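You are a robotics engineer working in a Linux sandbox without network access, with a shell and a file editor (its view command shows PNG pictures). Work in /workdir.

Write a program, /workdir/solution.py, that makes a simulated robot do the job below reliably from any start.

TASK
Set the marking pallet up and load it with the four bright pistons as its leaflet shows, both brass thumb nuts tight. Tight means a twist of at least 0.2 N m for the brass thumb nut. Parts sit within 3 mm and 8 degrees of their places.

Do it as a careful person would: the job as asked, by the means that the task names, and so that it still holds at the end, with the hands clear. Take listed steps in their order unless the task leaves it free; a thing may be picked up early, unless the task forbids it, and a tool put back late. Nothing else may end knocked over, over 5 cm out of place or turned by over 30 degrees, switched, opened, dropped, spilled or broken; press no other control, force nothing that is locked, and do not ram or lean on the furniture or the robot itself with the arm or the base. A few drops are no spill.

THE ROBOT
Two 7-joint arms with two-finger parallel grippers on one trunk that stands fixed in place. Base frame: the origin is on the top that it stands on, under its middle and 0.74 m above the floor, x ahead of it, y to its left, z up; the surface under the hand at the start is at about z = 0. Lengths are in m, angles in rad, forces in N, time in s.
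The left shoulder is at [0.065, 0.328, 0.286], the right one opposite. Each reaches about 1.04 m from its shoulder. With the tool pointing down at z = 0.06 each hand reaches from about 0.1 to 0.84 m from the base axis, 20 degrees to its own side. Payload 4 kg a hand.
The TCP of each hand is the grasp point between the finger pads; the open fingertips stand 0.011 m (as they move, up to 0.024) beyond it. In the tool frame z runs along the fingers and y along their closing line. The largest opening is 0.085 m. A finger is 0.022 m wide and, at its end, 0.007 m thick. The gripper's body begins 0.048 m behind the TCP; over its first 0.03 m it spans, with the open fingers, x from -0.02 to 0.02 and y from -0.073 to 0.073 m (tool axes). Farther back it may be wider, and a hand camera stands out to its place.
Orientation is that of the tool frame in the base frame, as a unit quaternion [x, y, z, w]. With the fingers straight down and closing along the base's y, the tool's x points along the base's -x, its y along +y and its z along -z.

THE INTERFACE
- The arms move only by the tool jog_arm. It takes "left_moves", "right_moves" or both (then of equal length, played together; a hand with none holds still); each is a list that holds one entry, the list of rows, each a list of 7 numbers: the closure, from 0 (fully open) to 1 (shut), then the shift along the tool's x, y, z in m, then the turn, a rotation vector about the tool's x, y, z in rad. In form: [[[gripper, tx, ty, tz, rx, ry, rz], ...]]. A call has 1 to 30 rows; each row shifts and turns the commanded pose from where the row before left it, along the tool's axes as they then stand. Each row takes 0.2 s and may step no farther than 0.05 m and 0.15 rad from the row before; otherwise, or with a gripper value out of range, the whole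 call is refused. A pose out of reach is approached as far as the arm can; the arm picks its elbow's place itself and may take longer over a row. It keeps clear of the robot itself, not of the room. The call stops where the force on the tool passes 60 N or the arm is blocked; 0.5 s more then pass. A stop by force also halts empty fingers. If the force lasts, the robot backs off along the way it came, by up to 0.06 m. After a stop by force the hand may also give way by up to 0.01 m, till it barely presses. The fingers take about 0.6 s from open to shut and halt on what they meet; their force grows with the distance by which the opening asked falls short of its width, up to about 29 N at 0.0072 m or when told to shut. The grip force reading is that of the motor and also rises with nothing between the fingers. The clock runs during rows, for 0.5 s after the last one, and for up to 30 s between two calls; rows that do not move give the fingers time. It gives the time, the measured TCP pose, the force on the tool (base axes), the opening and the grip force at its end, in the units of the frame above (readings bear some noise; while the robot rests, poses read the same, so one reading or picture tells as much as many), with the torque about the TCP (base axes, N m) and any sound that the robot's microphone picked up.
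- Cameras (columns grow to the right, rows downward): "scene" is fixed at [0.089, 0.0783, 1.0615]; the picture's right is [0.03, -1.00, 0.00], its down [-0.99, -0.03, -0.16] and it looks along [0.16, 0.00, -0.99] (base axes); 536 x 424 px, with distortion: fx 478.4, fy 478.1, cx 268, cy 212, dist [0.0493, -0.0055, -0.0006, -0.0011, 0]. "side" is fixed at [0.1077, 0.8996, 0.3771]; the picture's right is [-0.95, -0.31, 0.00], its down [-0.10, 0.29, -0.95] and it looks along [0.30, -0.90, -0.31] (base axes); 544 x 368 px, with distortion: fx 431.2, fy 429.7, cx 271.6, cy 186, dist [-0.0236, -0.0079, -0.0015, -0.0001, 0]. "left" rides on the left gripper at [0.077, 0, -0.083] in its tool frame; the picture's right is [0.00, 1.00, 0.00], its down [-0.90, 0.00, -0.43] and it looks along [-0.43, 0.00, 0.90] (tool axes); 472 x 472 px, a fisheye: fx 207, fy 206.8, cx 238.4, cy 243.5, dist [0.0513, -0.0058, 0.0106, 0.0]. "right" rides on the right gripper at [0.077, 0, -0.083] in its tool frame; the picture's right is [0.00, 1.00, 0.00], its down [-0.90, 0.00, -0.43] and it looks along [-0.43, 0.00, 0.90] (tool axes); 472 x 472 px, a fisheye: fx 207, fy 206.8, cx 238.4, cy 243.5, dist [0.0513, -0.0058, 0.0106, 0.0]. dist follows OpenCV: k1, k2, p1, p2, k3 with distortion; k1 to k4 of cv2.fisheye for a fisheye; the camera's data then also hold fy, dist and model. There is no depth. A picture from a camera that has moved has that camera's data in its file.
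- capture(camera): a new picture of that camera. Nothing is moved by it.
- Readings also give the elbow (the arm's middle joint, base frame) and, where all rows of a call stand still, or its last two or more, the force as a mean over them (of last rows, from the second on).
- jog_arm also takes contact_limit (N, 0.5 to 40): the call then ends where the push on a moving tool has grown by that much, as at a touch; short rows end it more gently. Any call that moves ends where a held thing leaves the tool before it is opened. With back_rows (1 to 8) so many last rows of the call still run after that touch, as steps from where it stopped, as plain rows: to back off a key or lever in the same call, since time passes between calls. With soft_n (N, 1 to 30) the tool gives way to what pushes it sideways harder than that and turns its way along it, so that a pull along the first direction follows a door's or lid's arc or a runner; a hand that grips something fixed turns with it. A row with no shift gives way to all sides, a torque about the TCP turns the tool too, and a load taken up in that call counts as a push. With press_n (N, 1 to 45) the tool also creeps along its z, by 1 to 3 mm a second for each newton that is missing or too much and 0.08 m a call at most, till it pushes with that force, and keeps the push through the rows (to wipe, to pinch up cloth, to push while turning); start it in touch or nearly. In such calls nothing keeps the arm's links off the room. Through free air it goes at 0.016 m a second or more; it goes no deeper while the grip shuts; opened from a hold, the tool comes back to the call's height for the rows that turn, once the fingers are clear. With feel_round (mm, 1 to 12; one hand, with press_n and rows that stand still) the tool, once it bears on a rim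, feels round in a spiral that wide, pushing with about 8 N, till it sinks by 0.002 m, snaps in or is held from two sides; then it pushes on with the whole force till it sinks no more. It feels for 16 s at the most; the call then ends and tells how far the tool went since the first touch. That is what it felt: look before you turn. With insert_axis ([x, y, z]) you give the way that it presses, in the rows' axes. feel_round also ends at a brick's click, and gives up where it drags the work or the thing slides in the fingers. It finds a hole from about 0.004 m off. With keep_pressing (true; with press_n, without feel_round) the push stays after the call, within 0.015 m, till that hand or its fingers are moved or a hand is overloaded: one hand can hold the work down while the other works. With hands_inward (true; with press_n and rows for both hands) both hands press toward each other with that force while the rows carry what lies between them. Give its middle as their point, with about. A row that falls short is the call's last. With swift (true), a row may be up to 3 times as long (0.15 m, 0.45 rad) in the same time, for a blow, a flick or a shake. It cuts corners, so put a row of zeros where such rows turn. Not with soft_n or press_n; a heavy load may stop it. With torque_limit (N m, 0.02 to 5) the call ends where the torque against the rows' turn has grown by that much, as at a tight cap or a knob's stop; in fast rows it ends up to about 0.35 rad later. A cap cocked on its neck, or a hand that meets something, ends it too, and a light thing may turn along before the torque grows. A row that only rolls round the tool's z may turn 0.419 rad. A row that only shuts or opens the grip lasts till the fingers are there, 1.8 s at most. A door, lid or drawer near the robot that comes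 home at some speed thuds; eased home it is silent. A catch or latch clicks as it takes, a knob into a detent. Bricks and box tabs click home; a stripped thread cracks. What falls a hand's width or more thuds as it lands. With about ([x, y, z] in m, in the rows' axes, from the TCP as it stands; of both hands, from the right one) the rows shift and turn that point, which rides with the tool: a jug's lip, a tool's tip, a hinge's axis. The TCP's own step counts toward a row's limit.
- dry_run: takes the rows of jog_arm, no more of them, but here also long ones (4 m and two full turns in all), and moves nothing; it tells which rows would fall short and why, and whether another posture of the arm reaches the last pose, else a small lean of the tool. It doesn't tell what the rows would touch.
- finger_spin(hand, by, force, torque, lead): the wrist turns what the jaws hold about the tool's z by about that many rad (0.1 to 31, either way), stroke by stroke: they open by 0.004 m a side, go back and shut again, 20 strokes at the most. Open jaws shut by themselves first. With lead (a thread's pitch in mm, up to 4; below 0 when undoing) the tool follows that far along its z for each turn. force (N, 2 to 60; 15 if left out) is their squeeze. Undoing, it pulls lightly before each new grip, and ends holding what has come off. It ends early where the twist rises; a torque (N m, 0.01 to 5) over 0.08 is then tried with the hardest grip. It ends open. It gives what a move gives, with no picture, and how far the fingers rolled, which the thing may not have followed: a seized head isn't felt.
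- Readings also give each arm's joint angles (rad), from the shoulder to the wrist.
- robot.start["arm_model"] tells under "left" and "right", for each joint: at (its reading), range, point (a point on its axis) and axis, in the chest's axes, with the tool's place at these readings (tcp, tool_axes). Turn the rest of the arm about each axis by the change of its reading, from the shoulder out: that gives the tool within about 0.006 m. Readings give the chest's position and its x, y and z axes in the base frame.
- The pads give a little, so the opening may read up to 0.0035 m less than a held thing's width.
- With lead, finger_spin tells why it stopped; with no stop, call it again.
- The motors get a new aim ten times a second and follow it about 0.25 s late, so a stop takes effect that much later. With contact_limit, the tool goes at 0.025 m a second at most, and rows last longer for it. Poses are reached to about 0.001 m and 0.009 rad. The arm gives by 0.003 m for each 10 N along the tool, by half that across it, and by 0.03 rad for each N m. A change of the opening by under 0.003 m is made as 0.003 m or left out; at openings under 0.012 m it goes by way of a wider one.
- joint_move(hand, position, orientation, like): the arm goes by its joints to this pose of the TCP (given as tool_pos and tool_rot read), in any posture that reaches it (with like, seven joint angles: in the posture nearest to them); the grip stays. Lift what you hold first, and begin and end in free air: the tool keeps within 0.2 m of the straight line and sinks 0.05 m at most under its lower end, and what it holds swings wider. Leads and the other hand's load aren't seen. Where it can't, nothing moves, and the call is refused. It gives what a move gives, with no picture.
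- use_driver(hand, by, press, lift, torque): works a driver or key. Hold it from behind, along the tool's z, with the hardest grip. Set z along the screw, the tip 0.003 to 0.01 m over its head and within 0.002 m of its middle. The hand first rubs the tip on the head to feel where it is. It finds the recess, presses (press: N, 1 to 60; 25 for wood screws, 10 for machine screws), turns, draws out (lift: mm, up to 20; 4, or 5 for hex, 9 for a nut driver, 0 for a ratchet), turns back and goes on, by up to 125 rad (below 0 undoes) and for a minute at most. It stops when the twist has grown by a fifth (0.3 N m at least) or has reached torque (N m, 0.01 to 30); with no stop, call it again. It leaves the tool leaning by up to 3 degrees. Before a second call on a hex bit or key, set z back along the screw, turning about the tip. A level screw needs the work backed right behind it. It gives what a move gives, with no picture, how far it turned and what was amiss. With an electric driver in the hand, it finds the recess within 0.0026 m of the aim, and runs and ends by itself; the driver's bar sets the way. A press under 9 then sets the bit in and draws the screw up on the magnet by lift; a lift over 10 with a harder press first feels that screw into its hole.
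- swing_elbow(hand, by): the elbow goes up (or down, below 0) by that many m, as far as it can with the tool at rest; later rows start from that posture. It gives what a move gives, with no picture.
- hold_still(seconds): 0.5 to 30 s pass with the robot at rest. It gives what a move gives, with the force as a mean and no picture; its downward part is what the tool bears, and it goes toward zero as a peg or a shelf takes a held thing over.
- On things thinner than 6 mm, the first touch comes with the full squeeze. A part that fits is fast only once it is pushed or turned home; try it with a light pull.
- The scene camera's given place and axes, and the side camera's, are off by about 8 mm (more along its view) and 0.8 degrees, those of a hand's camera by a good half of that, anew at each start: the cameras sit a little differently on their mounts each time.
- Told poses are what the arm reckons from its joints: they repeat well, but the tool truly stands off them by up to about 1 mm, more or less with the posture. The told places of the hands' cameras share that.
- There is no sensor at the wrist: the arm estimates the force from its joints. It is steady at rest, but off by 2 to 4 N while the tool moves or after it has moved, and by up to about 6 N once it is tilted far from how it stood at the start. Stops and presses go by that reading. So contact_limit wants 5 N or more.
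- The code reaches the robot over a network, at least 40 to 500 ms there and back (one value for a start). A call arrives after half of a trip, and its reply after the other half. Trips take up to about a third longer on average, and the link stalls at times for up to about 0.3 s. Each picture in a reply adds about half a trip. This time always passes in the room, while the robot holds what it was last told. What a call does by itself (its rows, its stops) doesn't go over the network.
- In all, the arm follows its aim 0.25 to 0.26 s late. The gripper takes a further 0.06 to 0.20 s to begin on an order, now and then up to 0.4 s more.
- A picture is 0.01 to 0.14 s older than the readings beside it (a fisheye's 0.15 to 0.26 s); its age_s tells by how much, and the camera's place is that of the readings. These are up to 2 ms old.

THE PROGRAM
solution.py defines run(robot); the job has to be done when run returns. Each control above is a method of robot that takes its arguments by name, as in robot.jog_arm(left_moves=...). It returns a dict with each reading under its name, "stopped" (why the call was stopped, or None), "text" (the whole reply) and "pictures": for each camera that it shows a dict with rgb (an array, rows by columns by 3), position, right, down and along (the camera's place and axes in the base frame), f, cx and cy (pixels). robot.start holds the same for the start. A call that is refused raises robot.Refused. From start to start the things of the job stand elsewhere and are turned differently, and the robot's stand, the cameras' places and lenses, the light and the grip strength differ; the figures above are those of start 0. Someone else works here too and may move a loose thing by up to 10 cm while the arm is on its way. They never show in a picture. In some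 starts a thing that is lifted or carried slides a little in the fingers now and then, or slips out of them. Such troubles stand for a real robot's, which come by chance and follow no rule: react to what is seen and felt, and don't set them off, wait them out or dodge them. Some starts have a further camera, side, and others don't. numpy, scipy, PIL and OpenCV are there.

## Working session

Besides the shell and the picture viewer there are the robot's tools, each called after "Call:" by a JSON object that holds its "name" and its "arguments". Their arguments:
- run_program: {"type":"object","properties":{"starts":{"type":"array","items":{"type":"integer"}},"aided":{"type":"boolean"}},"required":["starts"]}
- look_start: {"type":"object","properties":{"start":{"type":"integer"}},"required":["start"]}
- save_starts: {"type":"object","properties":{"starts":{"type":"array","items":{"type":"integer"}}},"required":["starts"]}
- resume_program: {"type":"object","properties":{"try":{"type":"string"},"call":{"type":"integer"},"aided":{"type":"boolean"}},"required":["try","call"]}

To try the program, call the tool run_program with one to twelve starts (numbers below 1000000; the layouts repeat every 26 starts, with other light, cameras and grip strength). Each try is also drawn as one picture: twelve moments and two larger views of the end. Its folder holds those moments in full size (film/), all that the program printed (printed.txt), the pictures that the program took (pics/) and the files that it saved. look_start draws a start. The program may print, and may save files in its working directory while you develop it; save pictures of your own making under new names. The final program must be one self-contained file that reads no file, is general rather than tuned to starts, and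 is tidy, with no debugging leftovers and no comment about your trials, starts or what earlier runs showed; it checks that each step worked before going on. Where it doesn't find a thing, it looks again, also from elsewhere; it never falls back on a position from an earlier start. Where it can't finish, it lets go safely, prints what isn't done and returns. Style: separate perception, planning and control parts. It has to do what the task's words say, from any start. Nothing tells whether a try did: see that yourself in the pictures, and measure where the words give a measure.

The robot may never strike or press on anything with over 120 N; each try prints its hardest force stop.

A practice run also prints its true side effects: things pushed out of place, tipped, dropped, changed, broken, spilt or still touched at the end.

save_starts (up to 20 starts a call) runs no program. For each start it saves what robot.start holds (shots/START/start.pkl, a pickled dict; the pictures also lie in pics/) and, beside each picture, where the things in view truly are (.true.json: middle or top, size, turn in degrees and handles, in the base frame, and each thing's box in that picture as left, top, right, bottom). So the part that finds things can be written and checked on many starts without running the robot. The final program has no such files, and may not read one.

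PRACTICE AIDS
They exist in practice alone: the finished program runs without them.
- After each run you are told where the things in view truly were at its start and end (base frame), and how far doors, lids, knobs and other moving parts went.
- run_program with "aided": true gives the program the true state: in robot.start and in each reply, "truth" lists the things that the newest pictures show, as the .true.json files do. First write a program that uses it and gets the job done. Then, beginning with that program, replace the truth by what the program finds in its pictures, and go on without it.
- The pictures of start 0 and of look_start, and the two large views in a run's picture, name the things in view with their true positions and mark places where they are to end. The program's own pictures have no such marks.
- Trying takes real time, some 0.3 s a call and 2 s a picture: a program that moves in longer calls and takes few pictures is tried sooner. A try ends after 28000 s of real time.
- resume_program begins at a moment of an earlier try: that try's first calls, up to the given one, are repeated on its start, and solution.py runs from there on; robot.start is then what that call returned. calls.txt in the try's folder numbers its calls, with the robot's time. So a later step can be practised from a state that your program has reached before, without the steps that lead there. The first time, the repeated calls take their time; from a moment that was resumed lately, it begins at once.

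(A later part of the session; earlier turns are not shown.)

```bash
cd /workdir && cat src/75_scout.py src/80_handler.py src/90_job.py
```

```text
# ======================================================================================
# Control: getting about and looking
# ======================================================================================

CALIBRATION_VIEWS = ((0.36, 0, 0, (0, 0)), (0.25, -70, 0, (0, 22)), (0.19, -150, 0, (-12, 0)),
                     (0.25, 0, -15, (10, 0)), (0.25, 70, 0, (0, -22)))


class Scout:
    """Takes the arms through free space, and keeps the scene up to date from their cameras."""

    def __init__(self, robot):
        self.rig, self.scene = Rig(robot), Scene()
        self.cameras = list(robot.start["pictures"])
        self.first_views = [self.rig.view(picture) for picture in robot.start["pictures"].values()]
        self.arm = None

    def planner(self, arm, but=None):
        other = self.rig.other(arm)
        solid = self.scene.obstacles(but) + self.rig.stand + other.solid(other.rest)
        return Planner(arm.chain, solid, arm.posture)

    def reach(self, arm, posture):
        """Takes an arm to a posture by a free route; tells whether it got there."""
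        for _ in range(3):
            solid = self.scene.obstacles() + self.rig.stand + self.rig.other(arm).solid()
            route = Space(arm.chain, solid).route(arm.posture, posture, arm.balls())
            if route is not None and arm.follow(route):
                return True
            self.check_load(arm)
            if arm.tool[2, 3] < 2 * CARRY_HEIGHT:
                arm.rise(0.03, step=0.005, contact_limit=12)
            elif route is None:
                break
        return False

    def go(self, arm, posture):
        if not self.reach(arm, posture):
            raise Trouble("found no way for the arm")
        self.check_load(arm)

    def check_load(self, arm):
        if arm.has_lost_load():
            name, arm.kind = arm.kind.name, None
            self.scene.expect_change(arm.tool[:3, 3])
            raise Trouble(f"the {name} slipped out of the fingers")

    def park(self, arm):
        if travel(arm.posture, arm.rest) > 0.1:
            self.go(arm, arm.rest)

    def employ(self, arm):
        """Clears the way for one arm, and measures its camera if that is still to do."""
        self.park(self.rig.other(arm))
        if arm.mount is None:
            self.calibrate(arm)
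        self.arm = arm

    def view_from(self, arm, point, distance, **wishes):
        """A picture of a point, or None if the arm can't get where it would show it."""
        posture = self.planner(arm).vantage(point, distance, **wishes)
        if posture is None or not self.reach(arm, posture):
            return None
        arm.set_opening(FULL_OPENING)
        return self.rig.look(arm)

    def look_at(self, point, distance, focus=None):
        view = self.view_from(self.arm, point, distance)
        if view:
            self.scene.update(view, focus if focus and self.scene.in_sight(view, focus) else None)

    def pallet_views(self, arm, layout, offset=0.0):
        """Pictures of the pallet from distances, yaws, pitches and bearings; yaw 0 faces away from the arm."""
        centre = self.scene.pallet[:3, 3]
        outward = centre - arm.chain.shoulder
        facing = math.atan2(outward[1], outward[0]) + offset
        views = [self.view_from(arm, centre, distance, yaw=facing + math.radians(yaw),
                                pitch=math.radians(pitch), bearing=np.radians(bearing))
                 for distance, yaw, pitch, bearing in layout]
        return [view for view in views if view]

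    def calibrate(self, arm):
        """Measures a hand's camera on the pallet, and the pallet with it."""
        scene = self.scene
        for offset in (0.0, 0.5, -0.5):
            views = self.pallet_views(arm, CALIBRATION_VIEWS, offset)
            if len(views) < 3:
                continue
            pallet = scene.pallet if scene.views else levelled(find_pallet(views[0]).frame)
            mount, fit = calibrate([(view, view.blockers + scene.solids()) for view in views], pallet)
            if fit.support > 0.7:
                break
        else:
            raise Trouble(f"the {arm.side} hand's camera could not be measured")
        arm.mount = mount
        scene.set_pallet(fit.frame)
        for view in views:
            view.trust = 1
        if not scene.views:
            scene.read_layout(self.first_views + views)
        for view in views:
            scene.update(view)

    def find_layout(self):
        """Finds the pallet; where the arms may hide it, they are drawn up and aside for another look."""
        self.scene.read_layout(self.first_views)
        for _ in range(2):
            if self.scene.pallet is None:
                for arm in self.rig.arms:
                    arm.jog(shifted(arm.aim, [0, math.copysign(0.1, arm.chain.shoulder[1]), 0.04]), contact_limit=12)
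                self.first_views = [self.rig.capture(camera) for camera in self.cameras]
                self.scene.read_layout(self.first_views)
        if self.scene.pallet is None:
            raise Trouble("found no pallet")

    def survey(self):
        """Finds the pallet, the kit board and all the parts."""
        scene = self.scene
        self.find_layout()
        for arm in self.rig.arms:
            arm.rest = rest_posture(arm.chain, scene.obstacles() + self.rig.stand)
        self.employ(min(self.rig.arms, key=lambda arm: -arm.chain.shoulder[1] * scene.middle()[1]))
        if scene.kit is not None:
            for along in (0.1, -0.06):
                self.look_at(scene.kit[:3, 3] + along * X, 0.26)
        self.search(STEPS, scene.middle())

    def search(self, kinds, near):
        """Looks at doubtful parts and over the bench, from a point outward, till none of some kinds is missing."""
        scene, spots, checked = self.scene, self.scene.ground.spots, []
        wanted = (scene.obstacles()[1:].distance(spots + 0.03 * Z) > 0) & (self.rig.stand.distance(spots) > 0.01)
        wanted &= (spots[..., 1] < scene.bench_end) & (spots[..., 1] > scene.bench_end - 0.9)
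        while missing := [kind for kind in kinds if scene.missing(kind)]:
            doubtful = [part for part in scene.parts if part.kind in missing and not part.trusted
                        and part.score - 0.3 * norm(part.middle - near) > LIKELY
                        and all(norm(part.middle - point) > 0.04 for point in checked)]
            if doubtful:
                part = max(doubtful, key=lambda p: p.score)
                checked.append(part.middle)
                self.look_at(part.middle, 0.17, part)
            elif (spot := scene.ground.next_search(wanted, near)) is not None:
                self.look_at(spot, 0.27)
            else:
                return

    def inspect(self):
        """Looks at the pallet from two sides, and checks that what was seated still is."""
        views = self.pallet_views(self.arm, ((0.24, -60, 0, (0, 0)), (0.24, 100, 0, (0, 0))))
        for view in views:
            self.scene.follow_pallet(view)
        self.scene.check_seated(views)
        for view in views:
            self.scene.update(view)
# ======================================================================================
# Control: taking and putting parts
# ======================================================================================

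REGRASP, ARM_CHANGE, AWKWARD = 2.0, 3.0, 8.0


class Handler:
    """Takes parts and puts them down, and checks each move by sight and by feel."""

    def __init__(self, scout):
        self.scout, self.rig, self.scene = scout, scout.rig, scout.scene
        self.shunned = []

    # ---- where a part can go ----

    def place_targets(self, part):
        """The open places for a part on which no other part lies."""
        kind, strays = part.kind, joined(other.solid for other in self.scene.strays() if other is not part)
        targets = [place_target(kind, self.scene.pallet, goal) for goal in self.scene.open_goals(kind)]
        return [t for t in targets if strays.distance(apply(t.frames[0], kind.model.hull)).min() > 0]

    def bench_targets(self, part):
        """Ways of putting a part down on the bench; on its side only if it doesn't stand upright now."""
        kind, spots = part.kind, spare_spots(self.scene, part, [arm.chain for arm in self.rig.arms])
        may_lie = 90 in kind.falls and part.fallen
        return bench_targets(kind, spots, False) + bench_targets(kind, spots if may_lie else [], True)

    def stopovers(self, part, places_open):
        """Bench targets from which a part can go on to its place; for a fallen one any will do in the end."""
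        kind, targets = part.kind, self.bench_targets(part)
        for target in targets:
            target.cost = 30 + 10 * tilt_of(target.frames[0]) if part.fallen else np.inf
        for arm in self.rig.arms:
            planner, extra = self.scout.planner(arm, part), REGRASP + ARM_CHANGE * (arm is not self.scout.arm)
            grasps = planner.grasps_for(kind, places_open)
            for target in targets:
                standing = Part(kind, target.frames[0], STEADY)
                station = planner.picking(standing, places_open, grasps, limit=target.cost - extra)
                target.cost = station.cost + extra if station else target.cost
        return [target for target in targets if np.isfinite(target.cost)]

    def best_way(self, part, targets, best=None):
        """The cost, arm and grasp that bring a part to one of some targets, unless a better way is known."""
        for arm in sorted(self.rig.arms, key=lambda arm: arm is not self.scout.arm) if targets else ():
            extra = ARM_CHANGE * (arm is not self.scout.arm)
            station = self.scout.planner(arm, part).picking(
                part, targets, grasps_of(part.kind), self.shunned, best[0] - extra if best else np.inf)
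            best = (station.cost + extra, arm, station, targets) if station else best
        return best

    def choose(self, part):
        """How to take a part: to its place if that can well be done, else to where it can be gripped anew."""
        places_open = self.place_targets(part)
        way = self.best_way(part, places_open)
        if places_open and (not way or way[0] > AWKWARD):
            way = self.best_way(part, self.stopovers(part, places_open), way)
        if not way:
            self.scout.look_at(part.middle, 0.17, part)
            self.scene.expect_change(self.scene.pallet[:3, 3])
            raise Trouble(f"found no way to bring the {part.kind.name} to its place")
        return way[1:]

    # ---- taking ----

    def track(self, arm, part, planned, station):
        """Looks at a part again, and gives the station's pose moved along with it."""
        kind = planned.kind
        self.scene.update(self.rig.look(arm), part)
        if part.goal is not None:
            raise Trouble(f"the {kind.name} is in its place already")
        distance, angle = kind.mismatch(part.frame, planned.frame)
        if part not in self.scene.parts or part.kind is not kind or distance > 0.007 or angle > 0.3:
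            self.scene.expect_change(planned.middle)
            raise Trouble(f"the {kind.name} is not where it was seen")
        return kind.twin(part.frame, planned.frame, kind.is_round) @ inverse(planned.frame) @ station.tool

    def grip(self, arm, part, planned, station, tool):
        """Brings the fingers round a part and shuts them."""
        kind = part.kind
        stopped = arm.jog(tool, step=0.005, pause=1, contact_limit=9)
        if stopped and gap(arm.tool, tool)[0] > 0.003:
            raise Trouble(f"the fingers met something on their way to the {kind.name}")
        tool = self.track(arm, part, planned, station)
        if gap(tool, arm.aim)[0] > MM or gap(tool, arm.aim)[1] > 0.03:
            arm.jog(tool, step=0.003, contact_limit=9)
        hold = squared(kind, inverse(arm.tool) @ part.frame)
        arm.set_opening(0)
        if abs(arm.opening - kind.width_in(hold)) > 0.004:
            part.since = len(self.scene.views)
            arm.set_opening(max(arm.opening, kind.width_in(hold)) + PLAY)
            raise Trouble(f"the fingers did not shut on the {kind.name}")
        self.scene.parts.remove(part)
        arm.kind, arm.hold = kind, hold

    def take(self, part):
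        """Takes a part and lifts it; gives the targets at which it can be put."""
        planned = copy.copy(part)
        arm, station, targets = self.choose(part)
        self.scout.employ(arm)
        self.shunned.append(station.tool)
        self.scout.go(arm, station.entry)
        arm.set_opening(self.scout.planner(arm, part).widest_opening(part.kind.width_in(station.hold), station.tool))
        tool = self.track(arm, part, planned, station)
        if not part.trusted:
            raise Trouble(f"what was taken for a {part.kind.name} does not look like one from near")
        hover = tool @ pose(-HOVER * Z)
        arm.jog(hover)
        try:
            self.grip(arm, part, planned, station, tool)
        except Trouble:
            arm.jog(hover)
            raise
        self.shunned.clear()
        lift = max(least_lift(arm.kind), carry_lift(arm.kind, part.frame))
        if arm.chain.refine(arm.posture, shifted(arm.aim, (lift + 0.02) * Z), 8)[1] > MM:
            lift = least_lift(arm.kind)
        arm.rise(lift, step=0.015)
        self.scout.check_load(arm)
        return targets

    # ---- putting ----

    def measure_hold(self, arm):
        """Looks at the held part and the pallet in one picture."""
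        self.scout.check_load(arm)
        view = self.rig.look(arm)
        fit = self.scene.find_held(view, arm.kind, arm.tool, arm.hold)
        if fit.support > 0.4:
            arm.hold = fit.frame
        view.blockers += arm.load().moved(arm.tool).grown(MM)
        self.scene.follow_pallet(view)
        return view

    def seat_pose(self, arm, station):
        """The tool's pose that has the held part at its target."""
        frame = station.tool @ station.hold
        if station.target.goal is not None:
            frame = arm.kind.twin(self.scene.pallet @ station.target.goal, frame)
        return frame @ inverse(arm.hold)

    def lower(self, arm, seat, into_hole=True):
        """Lets the held part down, feeling for the way in where it catches; tells whether it got there."""
        for attempt in range(3):
            if attempt:
                arm.feel_for_hole(10, 0.003)
            arm.rise(seat[2, 3] - 0.002 - arm.aim[2, 3], step=0.003, contact_limit=arm.kind.push)
            self.scout.check_load(arm)
            if arm.tool[2, 3] - seat[2, 3] < 0.002 or not into_hole:
                return True
        return False

    def insert(self, arm, station):
        """Lines the held part up over its target by sight and lets it down; tells whether it got there."""
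        kind, goal = arm.kind, station.target.goal
        entry = 0.0 if goal is None else kind.entry
        seat = self.seat_pose(arm, station)
        arm.jog(shifted(seat, (arm.aim[2, 3] - seat[2, 3]) * Z))
        arm.jog(shifted(seat, (entry + 0.007) * Z), step=0.005, pause=1, contact_limit=12)
        view = self.measure_hold(arm)
        seat = mouth = self.seat_pose(arm, station)
        if gap(arm.tool, shifted(seat, (entry + 0.007) * Z))[0] > 0.012:
            return False
        if goal is None:
            return self.lower(arm, shifted(seat, -0.004 * Z), False)
        if kind is PIN:
            point = apply(self.scene.pallet, goal[:3, 3])
            mouth = shifted(seat, (self.scene.tab_hole(view, point) - point) * [1, 1, 0])
        arm.jog(shifted(mouth, (entry + 0.002) * Z))
        if kind is PIN:
            if not self.lower(arm, shifted(mouth, (entry - 0.0025) * Z)):
                return False
            arm.jog(shifted(arm.aim, (seat - mouth)[:3, 3]))
        return self.lower(arm, shifted(seat, (kind is NUT) * (THREAD_DEPTH + 0.001) * Z))

    def bring(self, arm, targets):
        """Carries the held part to one of some targets; gives the station if it's ready to be let go there."""
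        for _ in range(3):
            planner = self.scout.planner(arm)
            station = planner.placing(arm.kind, arm.hold, targets) if targets else None
            if station is None or not self.scout.reach(arm, station.entry):
                return None
            arm.play([np.zeros(6)])
            self.measure_hold(arm)
            seat = self.seat_pose(arm, station)
            targets = [t if t.goal is None else place_target(arm.kind, self.scene.pallet, t.goal) for t in targets]
            if gap(seat, station.tool)[0] > 0.02 or gap(seat, station.tool)[1] > 0.2:
                continue
            height = arm.aim[2, 3]
            if self.insert(arm, station):
                return station
            arm.rise(max(0.0, height - arm.aim[2, 3]), step=0.012)
        return None

    def let_go(self, arm, station, fast=False):
        """Opens the fingers, draws them away and, unless it was felt to be fast, looks whether the part is home."""
        kind, goal, frame = arm.kind, station.target.goal, arm.tool @ arm.hold
        if goal is not None:
            frame = kind.twin(self.scene.pallet @ goal, frame, kind.symmetry == 1)
        arm.kind = None
        arm.set_opening(max(arm.opening, kind.width_in(arm.hold) + PLAY))
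        arm.rise(0.05, step=0.012, pause=1)
        view = self.rig.look(arm)
        part = self.scene.find_seated(view, kind, frame)
        self.scene.parts.append(part)
        if fast:
            part.goal = goal
        else:
            self.scene.claim_goal(part, DOUBTFUL)
        if part.goal is None:
            self.scene.update(view, part)
            self.scene.expect_change(frame[:3, 3])
        else:
            self.scene.follow_pallet(view)
        arm.rise(max(0.0, arm.chain.tool(station.entry)[2, 3] - arm.aim[2, 3]))

    def put(self, targets):
        """Puts the held part at one of some targets, or failing that on the bench."""
        arm = self.scout.arm
        station = self.bring(arm, targets)
        if station is None:
            self.put_aside(arm)
        elif arm.kind is not NUT or station.target.goal is None:
            self.let_go(arm, station)
        else:
            self.let_go(arm, station, self.screw_on(arm, station))
            if any(norm((nut.frame - station.target.frames[0])[:2, 3]) < 0.005 for nut in self.scene.loose(NUT)):
                raise Stuck("a thumb nut does not get tight")

    def put_aside(self, arm):
        """Puts the held part on a free spot of the bench, or failing that right where it is."""
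        station = self.bring(arm, self.bench_targets(Part(arm.kind, arm.tool @ arm.hold, LEANING)))
        if station is None:
            arm.rise(-apply(arm.tool, arm.balls()[:, :3])[:, 2].min(), step=0.004, contact_limit=8)
            station = Station(arm.tool, arm.posture, 0.0, Target(None), arm.hold)
        self.let_go(arm, station)

    # ---- the thumb nuts ----

    def felt_twist(self, arm):
        """Turns a nut a little with the hardest grip; its twist is what the wrist loses on letting go."""
        arm.set_opening(0)
        arm.jog(arm.aim @ flat_pose(0, 0, 0, 0.1))
        gripped = arm.torque[2]
        arm.set_opening(NUT.width + PLAY)
        return gripped - arm.torque[2]

    def screw_on(self, arm, station):
        """Spins the nut down its stud and tightens it; tells whether it is felt to be tight."""
        seat = self.seat_pose(arm, station)
        for _ in range(7):
            if arm.spin(25, 1.6 * TIGHT, THREAD_PITCH) and arm.tool[2, 3] - seat[2, 3] < 0.005:
                arm.make_room_to_roll(0.9)
                twists = []
                while len(twists) < 8 and max(twists, default=0) < 1.25 * TIGHT:
                    twists.append(self.felt_twist(arm))
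                if max(twists) > TIGHT:
                    return True
        return False
# ======================================================================================
# Control: the job
# ======================================================================================


class Job:
    """Works through the leaflet's steps in their order."""

    def __init__(self, robot):
        self.scout = Scout(robot)
        self.handler, self.scene = Handler(self.scout), self.scout.scene
        self.inspected = None

    def find(self, kind):
        """The loose parts of a kind, the surest first; looks round where something may have changed."""
        scene, scout = self.scene, self.scout
        changed, scene.changed = scene.changed, None
        if changed is not None and norm(changed[:2] - scene.pallet[:2, 3]) < 0.2:
            scout.inspect()
        if scene.missing(kind):
            scene.ground.searched[:] = False
            scout.search([kind], scene.middle() if changed is None else changed)
        parts = [part for part in scene.loose(kind) if part.trusted or part.score > LIKELY and not part.fallen]
        return sorted(parts, key=lambda part: (not part.trusted, part not in scene.strays(), -part.score))

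    def advance(self, kind):
        """Brings one more part of a kind to its place, or nearer to it."""
        parts = self.find(kind)
        if self.scene.next_kind() is not kind:
            return
        if not parts:
            raise Trouble(f"found no {kind.name}")
        self.handler.put(self.handler.take(parts[0]))

    def work(self):
        """Each step gets some spare tries; all is inspected before the mask hides it."""
        tries = {kind: 5 + 2 * len(kind.goals) for kind in STEPS}
        while (kind := self.scene.next_kind()) and tries[kind]:
            tries[kind] -= 1
            try:
                if kind is MASK and not self.inspected:
                    self.inspected = True
                    self.scout.inspect()
                else:
                    self.advance(kind)
            except Trouble as trouble:
                print(trouble)
                self.free_hands()

    def free_hands(self):
        for arm in self.scout.rig.arms:
            if arm.kind:
                with contextlib.suppress(Trouble):
                    self.handler.put_aside(arm)

    def finish(self):
        """Lets go, takes the hands away and reports."""
        self.free_hands()
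        for arm in self.scout.rig.arms:
            if arm.rest is not None:
                with contextlib.suppress(Trouble):
                    self.scout.park(arm)
        undone = [f"{len(goals)} x {kind.name}" for kind in STEPS if (goals := self.scene.open_goals(kind))]
        print("Not done: " + ", ".join(undone) if undone else "The pallet is set up and loaded; both nuts are tight.")


def run(robot):
    job = Job(robot)
    try:
        job.scout.survey()
        job.work()
    except (Trouble, Stuck) as trouble:
        print(trouble)
    job.finish()
```

```bash
cd /workdir && cat build.py dev/hooks.py dev/replay.py dev/log.sh dev/pic.py dev/sub.py dev/lib.py dev/plan.py; ls; ls dev runs
```

```text
import glob,sys
def source(): return "\n\n".join(open(f).read() for f in sorted(glob.glob('/workdir/src/*.py')))
if __name__=='__main__':
    s=source(); a=sys.argv[1:]
    if a and a[0]=='dev':
        s+="\nRESUME = %r\n"%(a[1] if len(a)>1 and a[1]!='-' else None)+open('/workdir/dev/hooks.py').read()
        if len(a)>2: s+=open(a[2]).read()
    compile(s,'solution.py','exec'); open('/workdir/solution.py','w').write(s); print(len(s.split('\n')),'lines')


# ---------------- dev hooks ----------------
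import pickle, time, sys, os, traceback
np.set_printoptions(precision=3, suppress=True, linewidth=220)
def show(F): return '(%.1f %.1f %.1f) yaw %.1f tilt %.1f' % (*(F[:3, 3] * 1000), np.degrees(yaw_of(F)), np.degrees(tilt_of(F)))
def rel(A, B):
    D = inverse(A) @ B
    return 'd %s r %s' % ((D[:3, 3] * 1000).round(1), np.degrees(rotvec(D[:3, :3])).round(1))
DEV = dict(n=0, job=None)
class Recorder:
    def __init__(s, robot):
        s._r, s.Refused, s.start = robot, robot.Refused, robot.start
        s.f = type(robot).__name__ != 'Fake'
        s.dump('start', {}, robot.start)
    def dump(s, name, kw, r):
        if not s.f: return
        if isinstance(r, dict):
            r = dict(r); r['pictures'] = {c: {**p, 'rgb': int(np.asarray(p['rgb']).sum())} for c, p in r.get('pictures', {}).items()}
        with open('log_%02d.pkl' % (DEV['n'] // 150), 'ab') as f: pickle.dump((name, kw, r), f)
    def __getattr__(s, name):
        def call(**kw):
            DEV['n'] += 1
            try: r = getattr(s._r, name)(**kw)
            except s.Refused as e:
                s.dump(name, kw, str(e)); print('  #%d REFUSED' % DEV['n'], name, e); raise
            s.dump(name, kw, r)
            if name == 'capture': print('  #%d capture' % DEV['n']); return r
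            side = kw.get('hand') or ('left' if 'left_moves' in kw else 'right')
            extra = ' | '.join(l.replace('the force on the tool changed by as much as was asked; the commanded pose now lies on the row\'s line, as far along as the tool got', 'TOUCH').replace(' (left hand)', '').replace('the left tool went since the first touch', 'went') for l in r['text'].split('\n') if not l.startswith(('time', 'left_', 'right_', 'chest', 'right joints', 'left joints')))
            opts = {k: v for k, v in kw.items() if k not in ('hand', 'position', 'orientation', 'like', 'left_moves', 'right_moves', 'insert_axis')}
            p = np.array(r[side + '_tool_pos']) * 1000
            aim = [a for a in DEV['job'].scout.rig.arms if a.side == side][0].aim
            err = (p - aim[:3, 3] * 1000).round(1) if name == 'jog_arm' else ''
            print('  #%d %s %s %s %s e%s F%s op %.1f t %.0f %s' % (DEV['n'], side[0], name[:5], opts or '', p.round(1), err, np.array(r[side + '_ft_force']), r[side + '_opening'] * 1000, r['time'], extra))
            return r
        return call
def trace(cls, name, after=None, before=None):
    f = getattr(cls, name)
    def g(*a, **k):
        if before: before(*a, **k)
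        t = time.process_time(); r = f(*a, **k)
        if after: after(r, time.process_time() - t, *a, **k)
        return r
    setattr(cls, name, g)
def ptxt(p): return '%s %s sc %.2f gr %.2f %s' % (p.kind.name, show(p.frame), p.score, p.grain * 1000, 'S' if p.spread is STEADY else 'L')
def before_update(sc, view, focus=None): DEV['parts'] = list(sc.parts); DEV['old'] = None if focus is None else focus.frame
def after_update(r, t, sc, view, focus=None):
    for p in sc.parts:
        if p not in DEV['parts']: print('     + ' + ptxt(p))
    for p in DEV['parts']:
        if p not in sc.parts: print('     - ' + ptxt(p))
    if focus is not None: print('     focus', ptxt(focus), rel(DEV['old'], focus.frame))
    if t > 3: print('     update %.1f s' % t)
trace(Scene, 'update', after_update, before_update)
trace(Scene, 'find_held', lambda r, t, sc, v, k, tool, hold: print('     held sup %.2f n %d' % (r.support, r.counts[0]), 'shift', ((apply(r.frame, k.model.middle) - apply(hold, k.model.middle)) * 1000).round(1), 'rot', np.degrees(rotvec(r.frame[:3, :3] @ hold[:3, :3].T)).round(1)))
trace(Scene, 'fit_loaded_pallet', lambda r, t, sc, v, F, reaches: reaches and print('     pallet sup %.2f n %d' % (r.support, r.counts[0]), rel(sc.pallet, r.frame)))
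trace(Handler, 'felt_twist', lambda r, t, *a: print('== TWIST %.3f' % r))
trace(Scout, 'inspect', None, lambda s: print('== INSPECT'))
trace(Scene, 'find_seated', lambda r, t, sc, v, k, F, *a: print('     seated', ptxt(r), 'vs release', rel(F, r.frame), 'vs goal', min((rel(sc.pallet @ g, k.twin(r.frame, sc.pallet @ g)) for g in k.goals if norm((sc.pallet @ g - r.frame)[:2, 3]) < .02), default='')))
trace(Scene, 'tab_hole', lambda r, t, sc, v, p: print('     tab hole off by', ((r - p) * 1000).round(1)))
trace(Handler, 'choose', lambda r, t, j, p: print('== PICK', ptxt(p), r[0].side, 'cost %.1f pitch %.0f' % (r[1].cost, 180 - np.degrees(tilt_of(r[1].hold))), 'goal' if r[1].target.goal is not None else 'STAGE', '%.1fs' % t))
trace(Planner, 'placing', lambda r, t, *a: print('== PUT', None if r is None else '%s cost %.1f' % (show(r.tool @ r.hold), r.cost)))
trace(Scout, 'calibrate', lambda r, t, j, a: print('== mount', show(a.mount), 'pallet', show(j.scene.pallet)))
trace(Scout, 'survey', lambda r, t, j: print('== SURVEY\n' + '\n'.join('     ' + ptxt(p) for p in sorted(j.scene.parts, key=lambda p: p.kind.name))))
def save_state(j, kind):
    insp, j = j.inspected, j.scout
    if not j.rig.robot.f: return
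    sc = j.scene
    st = dict(n=DEV['n'], start={k: v for k, v in DEV['start'].items() if k != 'pictures'}, arm=j.arm.side, ground={k: getattr(sc.ground, k).astype(bool) for k in ('bare', 'filled', 'searched')}, clutter=vars(sc.clutter),
              scene={k: getattr(sc, k) for k in ('pallet', 'kit', 'leaflets', 'bench_end', 'changed')}, inspected=insp,
              arms={a.side: dict(mount=a.mount, rest=a.rest, closure=a.closure, aim=a.aim) for a in j.rig.arms},
              parts=[(STEPS.index(p.kind), p.frame, p.spread is STEADY, p.score, p.grain, [i for i, g in enumerate(p.kind.goals) if g is p.goal]) for p in sc.parts])
    pickle.dump(st, open('state_%03d.pkl' % DEV['n'], 'wb')); print('== STATE', DEV['n'], kind.name)
trace(Job, 'advance', None, save_state)
_run, _init = run, Job.__init__
def init(j, robot):
    _init(j, robot); DEV['job'] = j
Job.__init__ = init
def load_state(j):
    st, sc = DEV['state'], j.scene
    DEV['job'].inspected = st.get('inspected')
    vars(sc).update(st['scene']); vars(sc.ground).update(st['ground']); sc.ground.filled = sc.ground.filled.astype(int); sc.clutter = Solid(**st['clutter'])
    for a in j.rig.arms:
        vars(a).update(st['arms'][a.side])
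        if a.side == st['arm']: j.arm = a
    for k, F, steady, score, grain, g in st['parts']:
        sc.parts.append(Part(STEPS[k], F, STEADY if steady else LEANING, score, 0, grain, STEPS[k].goals[g[0]] if g else None))
def run(robot):
    DEV['start'] = robot.start
    if RESUME:
        st = DEV['state'] = pickle.load(open(RESUME, 'rb')); DEV['n'] = st['n']
        robot.start.setdefault('arm_model', st['start']['arm_model']); robot.start.setdefault('pictures', {})
        Scout.survey = load_state
    t = time.time()
    try: _run(Recorder(robot))
    except Exception: print('CRASH'); traceback.print_exc(file=sys.stdout)
    print('real %.0f s cpu %.0f s calls %d' % (time.time() - t, time.process_time(), DEV['n']))
"""exec this, then: job=replay('runs/009_start17', upto=N, src=False). Uses the run's own solution.py unless src=True."""
import sys,pickle,glob,os,time,io,contextlib
sys.path.insert(0,'/workdir')
import numpy as np, cv2
class End(BaseException): pass
PICS={}
def load_log(d):
    out=[]
    for g in sorted(glob.glob(d+'/log_*.pkl')):
        f=open(g,'rb')
        while True:
            try: out.append(pickle.load(f))
            except Exception: break
    for g in glob.glob(d+'/pics/*.png'): PICS[int(cv2.imread(g).sum())]=g
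    return out
def decode(r):
    r=dict(r); r['pictures']={c:{**p,'rgb':cv2.imread(PICS[p['rgb']])[...,::-1].copy()} for c,p in r.get('pictures',{}).items()}; return r
class Fake:
    replay=1
    class Refused(Exception): pass
    def __init__(s,d,upto): s.log=load_log(d); s.start=decode(s.log[0][2]); s.i=0; s.upto=upto
    def __getattr__(s,name):
        def call(**kw):
            s.i+=1
            if s.i>=len(s.log) or DEV['n']>s.upto: raise End
            n,k,r=s.log[s.i]
            if n!=name: print('DIVERGED at',DEV['n'],n,name); raise End
            if isinstance(r,str): raise s.Refused(r)
            return decode(r)
        return call
def load_code(d,src=False):
    text=open(d+'/solution.py').read()
    if src:
        import build; text=build.source()+text[text.index('\nRESUME ='):]
    exec(compile(text,'sol','exec'),globals())
    lib=open('/workdir/dev/lib.py').read()
    exec(lib[lib.index('def crop('):],globals())
def play(d,upto=10**6,quiet=True):
    with contextlib.redirect_stdout(io.StringIO() if quiet else sys.stdout):
        try: run(Fake(d,upto))
        except End: pass
        except Trouble as e: print('TROUBLE',e,file=sys.stderr)
    return DEV['job']
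#!/bin/bash
# brief log of a run
grep -v "^  #\|held sup\|pallet sup\|== STATE\|focus\|seated\|update " runs/$1/printed.txt | cut -c1-${2:-150}
"""python3 dev/pic.py run call1 call2 ... [--crop x0 y0 x1 y1] -> tmp/p.png"""
import sys; exec(open('/workdir/dev/replay.py').read())
a=sys.argv[1:]; box=None
if '--crop' in a: i=a.index('--crop'); box=[int(v) for v in a[i+1:i+5]]; a=a[:i]
d='/workdir/runs/'+a[0]; log=load_log(d); import re
off=0
m=re.search(r'#(\d+)',open(d+'/printed.txt').read()); off=int(m.group(1))-1
ims=[]
for n in a[1:]:
    name,kw,r=log[int(n)-off]; im=cv2.imread(PICS[list(r['pictures'].values())[0]['rgb']])
    if box: im=im[box[1]:box[3],box[0]:box[2]]
    s=(1500//min(len(a)-1,3) if len(a)>2 else 900)/im.shape[1]; im=cv2.resize(im,None,fx=s,fy=s,interpolation=cv2.INTER_CUBIC)
    im=(255*(im/255.)**.75).astype(np.uint8); cv2.putText(im,n,(5,22),0,.7,(0,0,255),2); ims.append(im)
c=min(3,len(ims))
while len(ims)%c: ims.append(0*ims[0])
cv2.imwrite('/workdir/tmp/p.png',np.vstack([np.hstack(ims[i:i+c]) for i in range(0,len(ims),c)]))
def sub(f,a,b):
    f='/workdir/'+f; s=open(f).read(); assert s.count(a)==1,(f,a,s.count(a)); open(f,'w').write(s.replace(a,b))
def cut(f,a,b,new):
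    f='/workdir/'+f; s=open(f).read(); assert s.count(a)==1,(f,a,s.count(a)); i=s.index(a); j=s.index(b,i+1) if b else len(s); open(f,'w').write(s[:i]+new+s[j:])
import glob,pickle,sys,json,time
sys.path.insert(0,"/workdir"); from tools_truth import truth,start
for f in sorted(glob.glob('/workdir/src/*.py')): exec(compile(open(f).read(),f,'exec'))
np.set_printoptions(precision=3,suppress=True,linewidth=200)
def rec(f):
    d=pickle.load(open(f,'rb')); v=View(d['pic'],robot_of(d['r'],eye=d['pic']['position'])); v.tool=d['T']; v.op=d['op']; v.hand=hand_solid(d['op']).moved(d['T']); v.r=d['r']; return v
S0=start(0); CH={s:Chain(S0['arm_model'][s],S0['chest position']) for s in('left','right')}
def robot_of(r,eye):
    out=stand_solid(CH.values())
    for s in CH:
        T=pose(r[s+'_tool_pos'],Rotation.from_quat(r[s+'_tool_rot']).as_matrix())
        out+=arm_solid(CH[s],np.array(r[s+'_joint angles']))+(hand_solid(r[s+'_opening'])+camera_mounts()).moved(T)
    return out[out.distances(np.array(eye,float))>.012]
def start_views(s):
    r=start(s); return [View(p,robot_of(r,p['position'])) for p in r['pictures'].values()]
def crop(v,c,half,n=450,gamma=1):
    uv=v.project(c); h=half/v.pixel_size(c); s=n/(2*h)
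    M=np.array([[s,0,n/2-s*uv[0]],[0,s,n/2-s*uv[1]]])
    im=cv2.warpAffine(v.bytes.astype(np.float32) if hasattr(v,"bytes") else v.rgb,M,(n,n),flags=cv2.INTER_CUBIC)
    return (255*np.clip(im/255,0,1)**gamma).astype(np.uint8)[...,::-1].copy(),M
def overlay(v,model,F,blockers,half=None,n=450,gamma=.7,c=None):
    im,M=crop(v,apply(F,model.middle) if c is None else c,half or model.radius*1.15,n,gamma)
    e=find_edges(v,model,F,blockers,1.5)
    for p,h,t in zip(v.project(e.points)@M[:,:2].T+M[:,2],e.hits(),e.weights>.5):
        cv2.circle(im,(int(p[0]*8),int(p[1]*8)),12 if t else 8,((0,255,0) if t else (255,255,0)) if h>.5 else (255,0,255),-1,cv2.LINE_AA,3)
    return im
def grid(ims,cols):
    ims=list(ims)
    while len(ims)%cols: ims.append(np.zeros_like(ims[0]))
    return np.vstack([np.hstack(ims[i:i+cols]) for i in range(0,len(ims),cols)])
def show(F): return '(%.1f %.1f %.1f) yaw %.1f tilt %.1f'%(*(F[:3,3]*1000),np.degrees(yaw_of(F)),np.degrees(tilt_of(F)))
def dims(make,x0,obs,free=None,rounds=4,spread=(3,3,3,3,3,10),prior=2.0):
    """obs: list of [frame, sights, spread?]; refine the sizes x and all frames"""
    x=np.array(x0,float); free=list(range(len(x))) if free is None else free
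    for it in range(rounds):
        m=make(x); rows=[];res=[];W=[]; sp=[np.full(len(free),prior)]
        for k,o in enumerate(obs):
            s=o[2] if len(o)>2 else spread
            o[0]=fit_edges(m,o[0],o[1],s,(2,1.5) if it else (4,3,2,1.5)).frame
            sp.append(np.r_[np.array(s[:3])*MM,np.radians(s[3:])]+1e-7)
            for v,b in o[1]:
                e=find_edges(v,m,o[0],b,2 if it<2 else 1.5)
                if not len(e.points): continue
                J=np.zeros((len(e.points),len(free)+6*len(obs))); J[:,len(free)+6*k:len(free)+6*k+6]=e.jacobian(pose(apply(o[0],m.middle)))
                from scipy.spatial import cKDTree
                eye=apply(inverse(o[0]),v.eye)
                allp=lambda m:np.vstack([m.creases[0],m.solid.flanks(eye,m.spacing)[0]]+[k.points for k in m.marks])
                P0=allp(m); idx=cKDTree(P0).query(apply(inverse(o[0]),e.points))[1]
                for j,i in enumerate(free):
                    for h in (1e-4,-1e-4):
                        y=x.copy(); y[i]+=h; P1=allp(make(y))
                        if len(P1)==len(P0): J[:,j]=(((P1-P0)[idx]@o[0][:3,:3].T)*e.slopes).sum(1)/h; break
                rows.append(J);res.append(e.offsets);W.append(e.found)
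        sp=np.concatenate(sp); J=np.vstack(rows); r=np.concatenate(res); W=np.concatenate(W)
        st=robust_step(J,r,W,sp,0*sp,.8 if it<2 else .5); x[free]+=st[:len(free)]
        for k,o in enumerate(obs):
            A=pose(apply(o[0],m.middle)); o[0]=A@twist(st[len(free)+6*k:len(free)+6*k+6])@inverse(A)@o[0]
    sd=np.sqrt(np.diag(np.linalg.inv((J.T*W/.25)@J+np.diag(sp**-2.))))[:len(free)]
    print('dims',np.round(x,2),'\n  sd',np.round(sd,2),'res',np.median(np.abs(r-J@st)[W>.5]).round(3)); return x
NAMES={'blue spigot':BLUE_SPIGOT,'red spigot':RED_SPIGOT,'index pin':PIN,'wide bright piston':WIDE_PISTON,'narrow bright piston':NARROW_PISTON,'spacer sleeve':SLEEVE,'mask plate':MASK}
def bbox_centre(p):
    h=p.kind.model.hull; return apply(p.frame,(h.min(0)+h.max(0))/2)
def compare(parts,things):
    things=[t for t in things if t['name'] in NAMES]; used=set()
    for p in sorted(parts,key=lambda p:p.kind.name):
        c=bbox_centre(p); m=[(norm(c-t['centre']),i) for i,t in enumerate(things) if NAMES[t['name']] is p.kind]
        txt=''
        if m:
            d,i=min(m); t=things[i]
            if d<.03:
                used.add(i); dy=wrap(np.degrees(yaw_of(p.frame))-t['yaw'],360/p.kind.symmetry) if p.kind.symmetry else 0
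                txt='err %s yaw %.1f tilt %.1f'%(((c-t['centre'])*1000).round(1),dy,np.degrees(tilt_of(p.frame))-t['tilt'])
            else: txt='FALSE'
        print('   %-14s %s sc %.2f gr %.2f %s %s'%(p.kind.name,show(p.frame),p.score,p.grain*1000,'S' if p.spread==STEADY else 'L',txt))
    for i,t in enumerate(things):
        if i not in used: print('   MISSED',t['name'],t['centre'],t['tilt'])
def unpk(x):
    t,d=x
    if t=='V':
        v=View.__new__(View); vars(v).update(d); v.rgb=v.rgb.astype(np.float32); v.layers={}; v.open=None; v.blockers=Solid(); v.valid=(np.hypot(*(np.indices((472,472))-v.centre[::-1,None,None]))<=239).astype(np.float32); return v
    return Solid(**d) if t=='S' else d
def load_obs(f): return [[[unpk(x) for x in r] for r in L] for L in pickle.load(open(f,'rb'))]
"""python3 dev/plan.py s1 s2 ...: plans the whole job on the true scene"""
exec(open('/workdir/dev/kin.py').read())
class R0:
    def __init__(s,n): s.start=start(n)
def fake(s):
    sc=true_scene(s); scout=Scout.__new__(Scout); scout.rig=Rig(R0(s)); scout.scene=sc
    sp=sc.ground.spots; sc.ground.bare[...,0]=(sp[...,1]<sc.bench_end)&(sp[...,1]>sc.bench_end-.8)&(sp[...,0]<.6)
    for a in scout.rig.arms: a.rest=a.posture=rest_posture(a.chain,sc.obstacles()+scout.rig.stand)
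    scout.arm=scout.rig.arms[0]
    return sc,scout,Handler(scout)
def plan_job(s):
    sc,scout,h=fake(s); out=[]; t0=time.time()
    for _ in range(30):
        k=sc.next_kind()
        if not k: break
        if not sc.loose(k): out.append(k.name[:3]+':none'); sc.parts.append(Part(k,sc.pallet@sc.open_goals(k)[0],STEADY,1,goal=sc.open_goals(k)[0])); continue
        p=sc.loose(k)[0]; t=time.time()
        try: arm,st,T=h.choose(p)
        except Trouble as e: out.append(k.name[:3]+':FAIL'); p.goal=sc.open_goals(k)[0]; p.frame=sc.pallet@p.goal; continue
        scout.arm=arm; d=scout.planner(arm,p).placing(k,st.hold,T); arm.posture=d.entry
        p.frame=d.tool@d.hold; p.goal=d.target.goal
        out.append('%s:%s%.1f/p%.0f%s%s%s'%(k.name[:3],arm.side[0],st.cost,180-np.degrees(tilt_of(st.hold)),'x'*int(k.width_in(st.hold)!=k.width),'' if p.goal is not None else '>'+show(p.frame),'(%.0fs)'%(time.time()-t) if time.time()-t>4 else ''))
    print(s,' '.join(out),'%.0fs'%(time.time()-t0),flush=True)
if __name__=='__main__' and len(sys.argv)>1:
    for s in sys.argv[1:]: plan_job(int(s))
build.py
dev
pics
runs
shots
solution.py
src
start0
tmp
tools_truth.py
dev:
arm0.py
base.py
collect.py
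e1.py
e2.py
e3.py
e4.py
e5.py
hooks.py
kin.py
lib.py
log.sh
mot.py
pic.py
plan.py
replay.py
stats.py
sub.py
view.py

runs:
003_start19
004_start0
005_start0
006_start0
007_start10
008_start10
009_start17
010_start17
011_start17
012_start17
013_start17
014_start17
015_start17
016_start17
017_start17
018_start17
019_start17
020_start10
020_start4
020_start6
021_start13
021_start14
021_start18
021_start19
021_start2
021_start20
021_start25
021_start4
021_start5
021_start6
021_start8
021_start9
```

```bash
cd /workdir; cat tools_truth.py; ls shots/0 shots/0/pics; cat dev/kin.py; ls runs/021_start9 runs/021_start9/film | head -60
```

```text
import json,pickle,glob,numpy as np
def truth(s):
    out=[]
    for f in sorted(glob.glob(f'/workdir/shots/{s}/pics/*.true.json')):
        for t in json.load(open(f))['things']:
            if not any(o['name']==t['name'] and o['centre']==t['centre'] for o in out): out.append(t)
    return sorted(out,key=lambda t:t['name'])
def start(s): return pickle.load(open(f'/workdir/shots/{s}/start.pkl','rb'))
shots/0:
pics
start.pkl

shots/0/pics:
000_left.json
000_left.png
000_left.true.json
000_right.json
000_right.png
000_right.true.json
000_scene.json
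000_scene.png
000_scene.true.json
000_side.json
000_side.png
000_side.true.json
exec(open('/workdir/dev/lib.py').read())
LAY=pickle.load(open('/workdir/tmp/layouts.pkl','rb'))
def true_scene(s):
    sc=Scene(); vars(sc).update(LAY[s]); T=truth(s)
    P=[t for t in T if t['name']=='marking pallet'][0]; sc.pallet=flat_pose(*P['centre'][:2],PALLET_TOP,np.radians(P['yaw']))
    sl=sorted([t['centre'] for t in T if t['name']=='spacer sleeve'],key=lambda c:-c[1])[0]
    sc.kit=flat_pose(sl[0]-.076,sl[1]-.072,KIT_TOP,np.pi/2)
    dx=sl[0]+.11-sc.leaflets[0][0,3]
    for t in T:
        if t['name'] in NAMES:
            k=NAMES[t['name']]; R=turn(Z,np.radians(t['yaw']))@turn(X,np.radians(t['tilt'])); h=k.model.hull
            F=pose(np.array(t['centre'])-R@((h.min(0)+h.max(0))/2),R)
            if t['tilt']>5: F[2,3]-=min(0,apply(F,h)[:,2].min())
            sc.parts.append(Part(k,F,STEADY,1))
    for k,(x,y),yaw in ((NUT,(-73,127),0),(NUT,(-15,127),0),(KEY,(58,101),np.pi/2)):
        sc.parts.append(Part(k,flat_pose(sc.kit[0,3]+y*MM,sc.kit[1,3]-x*MM,KIT_TOP,yaw),STEADY,1))
    return sc
STAND=stand_solid(CH.values())
def body_of(side,q): return arm_solid(CH[side],q)+(hand_solid(FULL_OPENING)+camera_mounts()).moved(CH[side].tool(q))
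runs/021_start9:
calls.txt
film
film.png
log_00.pkl
log_01.pkl
log_02.pkl
log_03.pkl
pics
printed.txt
solution.py
state_029.pkl
state_049.pkl
state_071.pkl
state_091.pkl
state_111.pkl
state_134.pkl
state_156.pkl
state_180.pkl
state_205.pkl
state_225.pkl
state_248.pkl
state_268.pkl
state_288.pkl
state_350.pkl
state_372.pkl
state_394.pkl
state_422.pkl
state_445.pkl
state_454.pkl
state_484.pkl

runs/021_start9/film:
00_0s.png
01_68s.png
02_116s.png
03_169s.png
04_247s.png
05_346s.png
06_489s.png
07_699s.png
08_1013s.png
09_1234s.png
10_1508s.png
11_1801s.png
```

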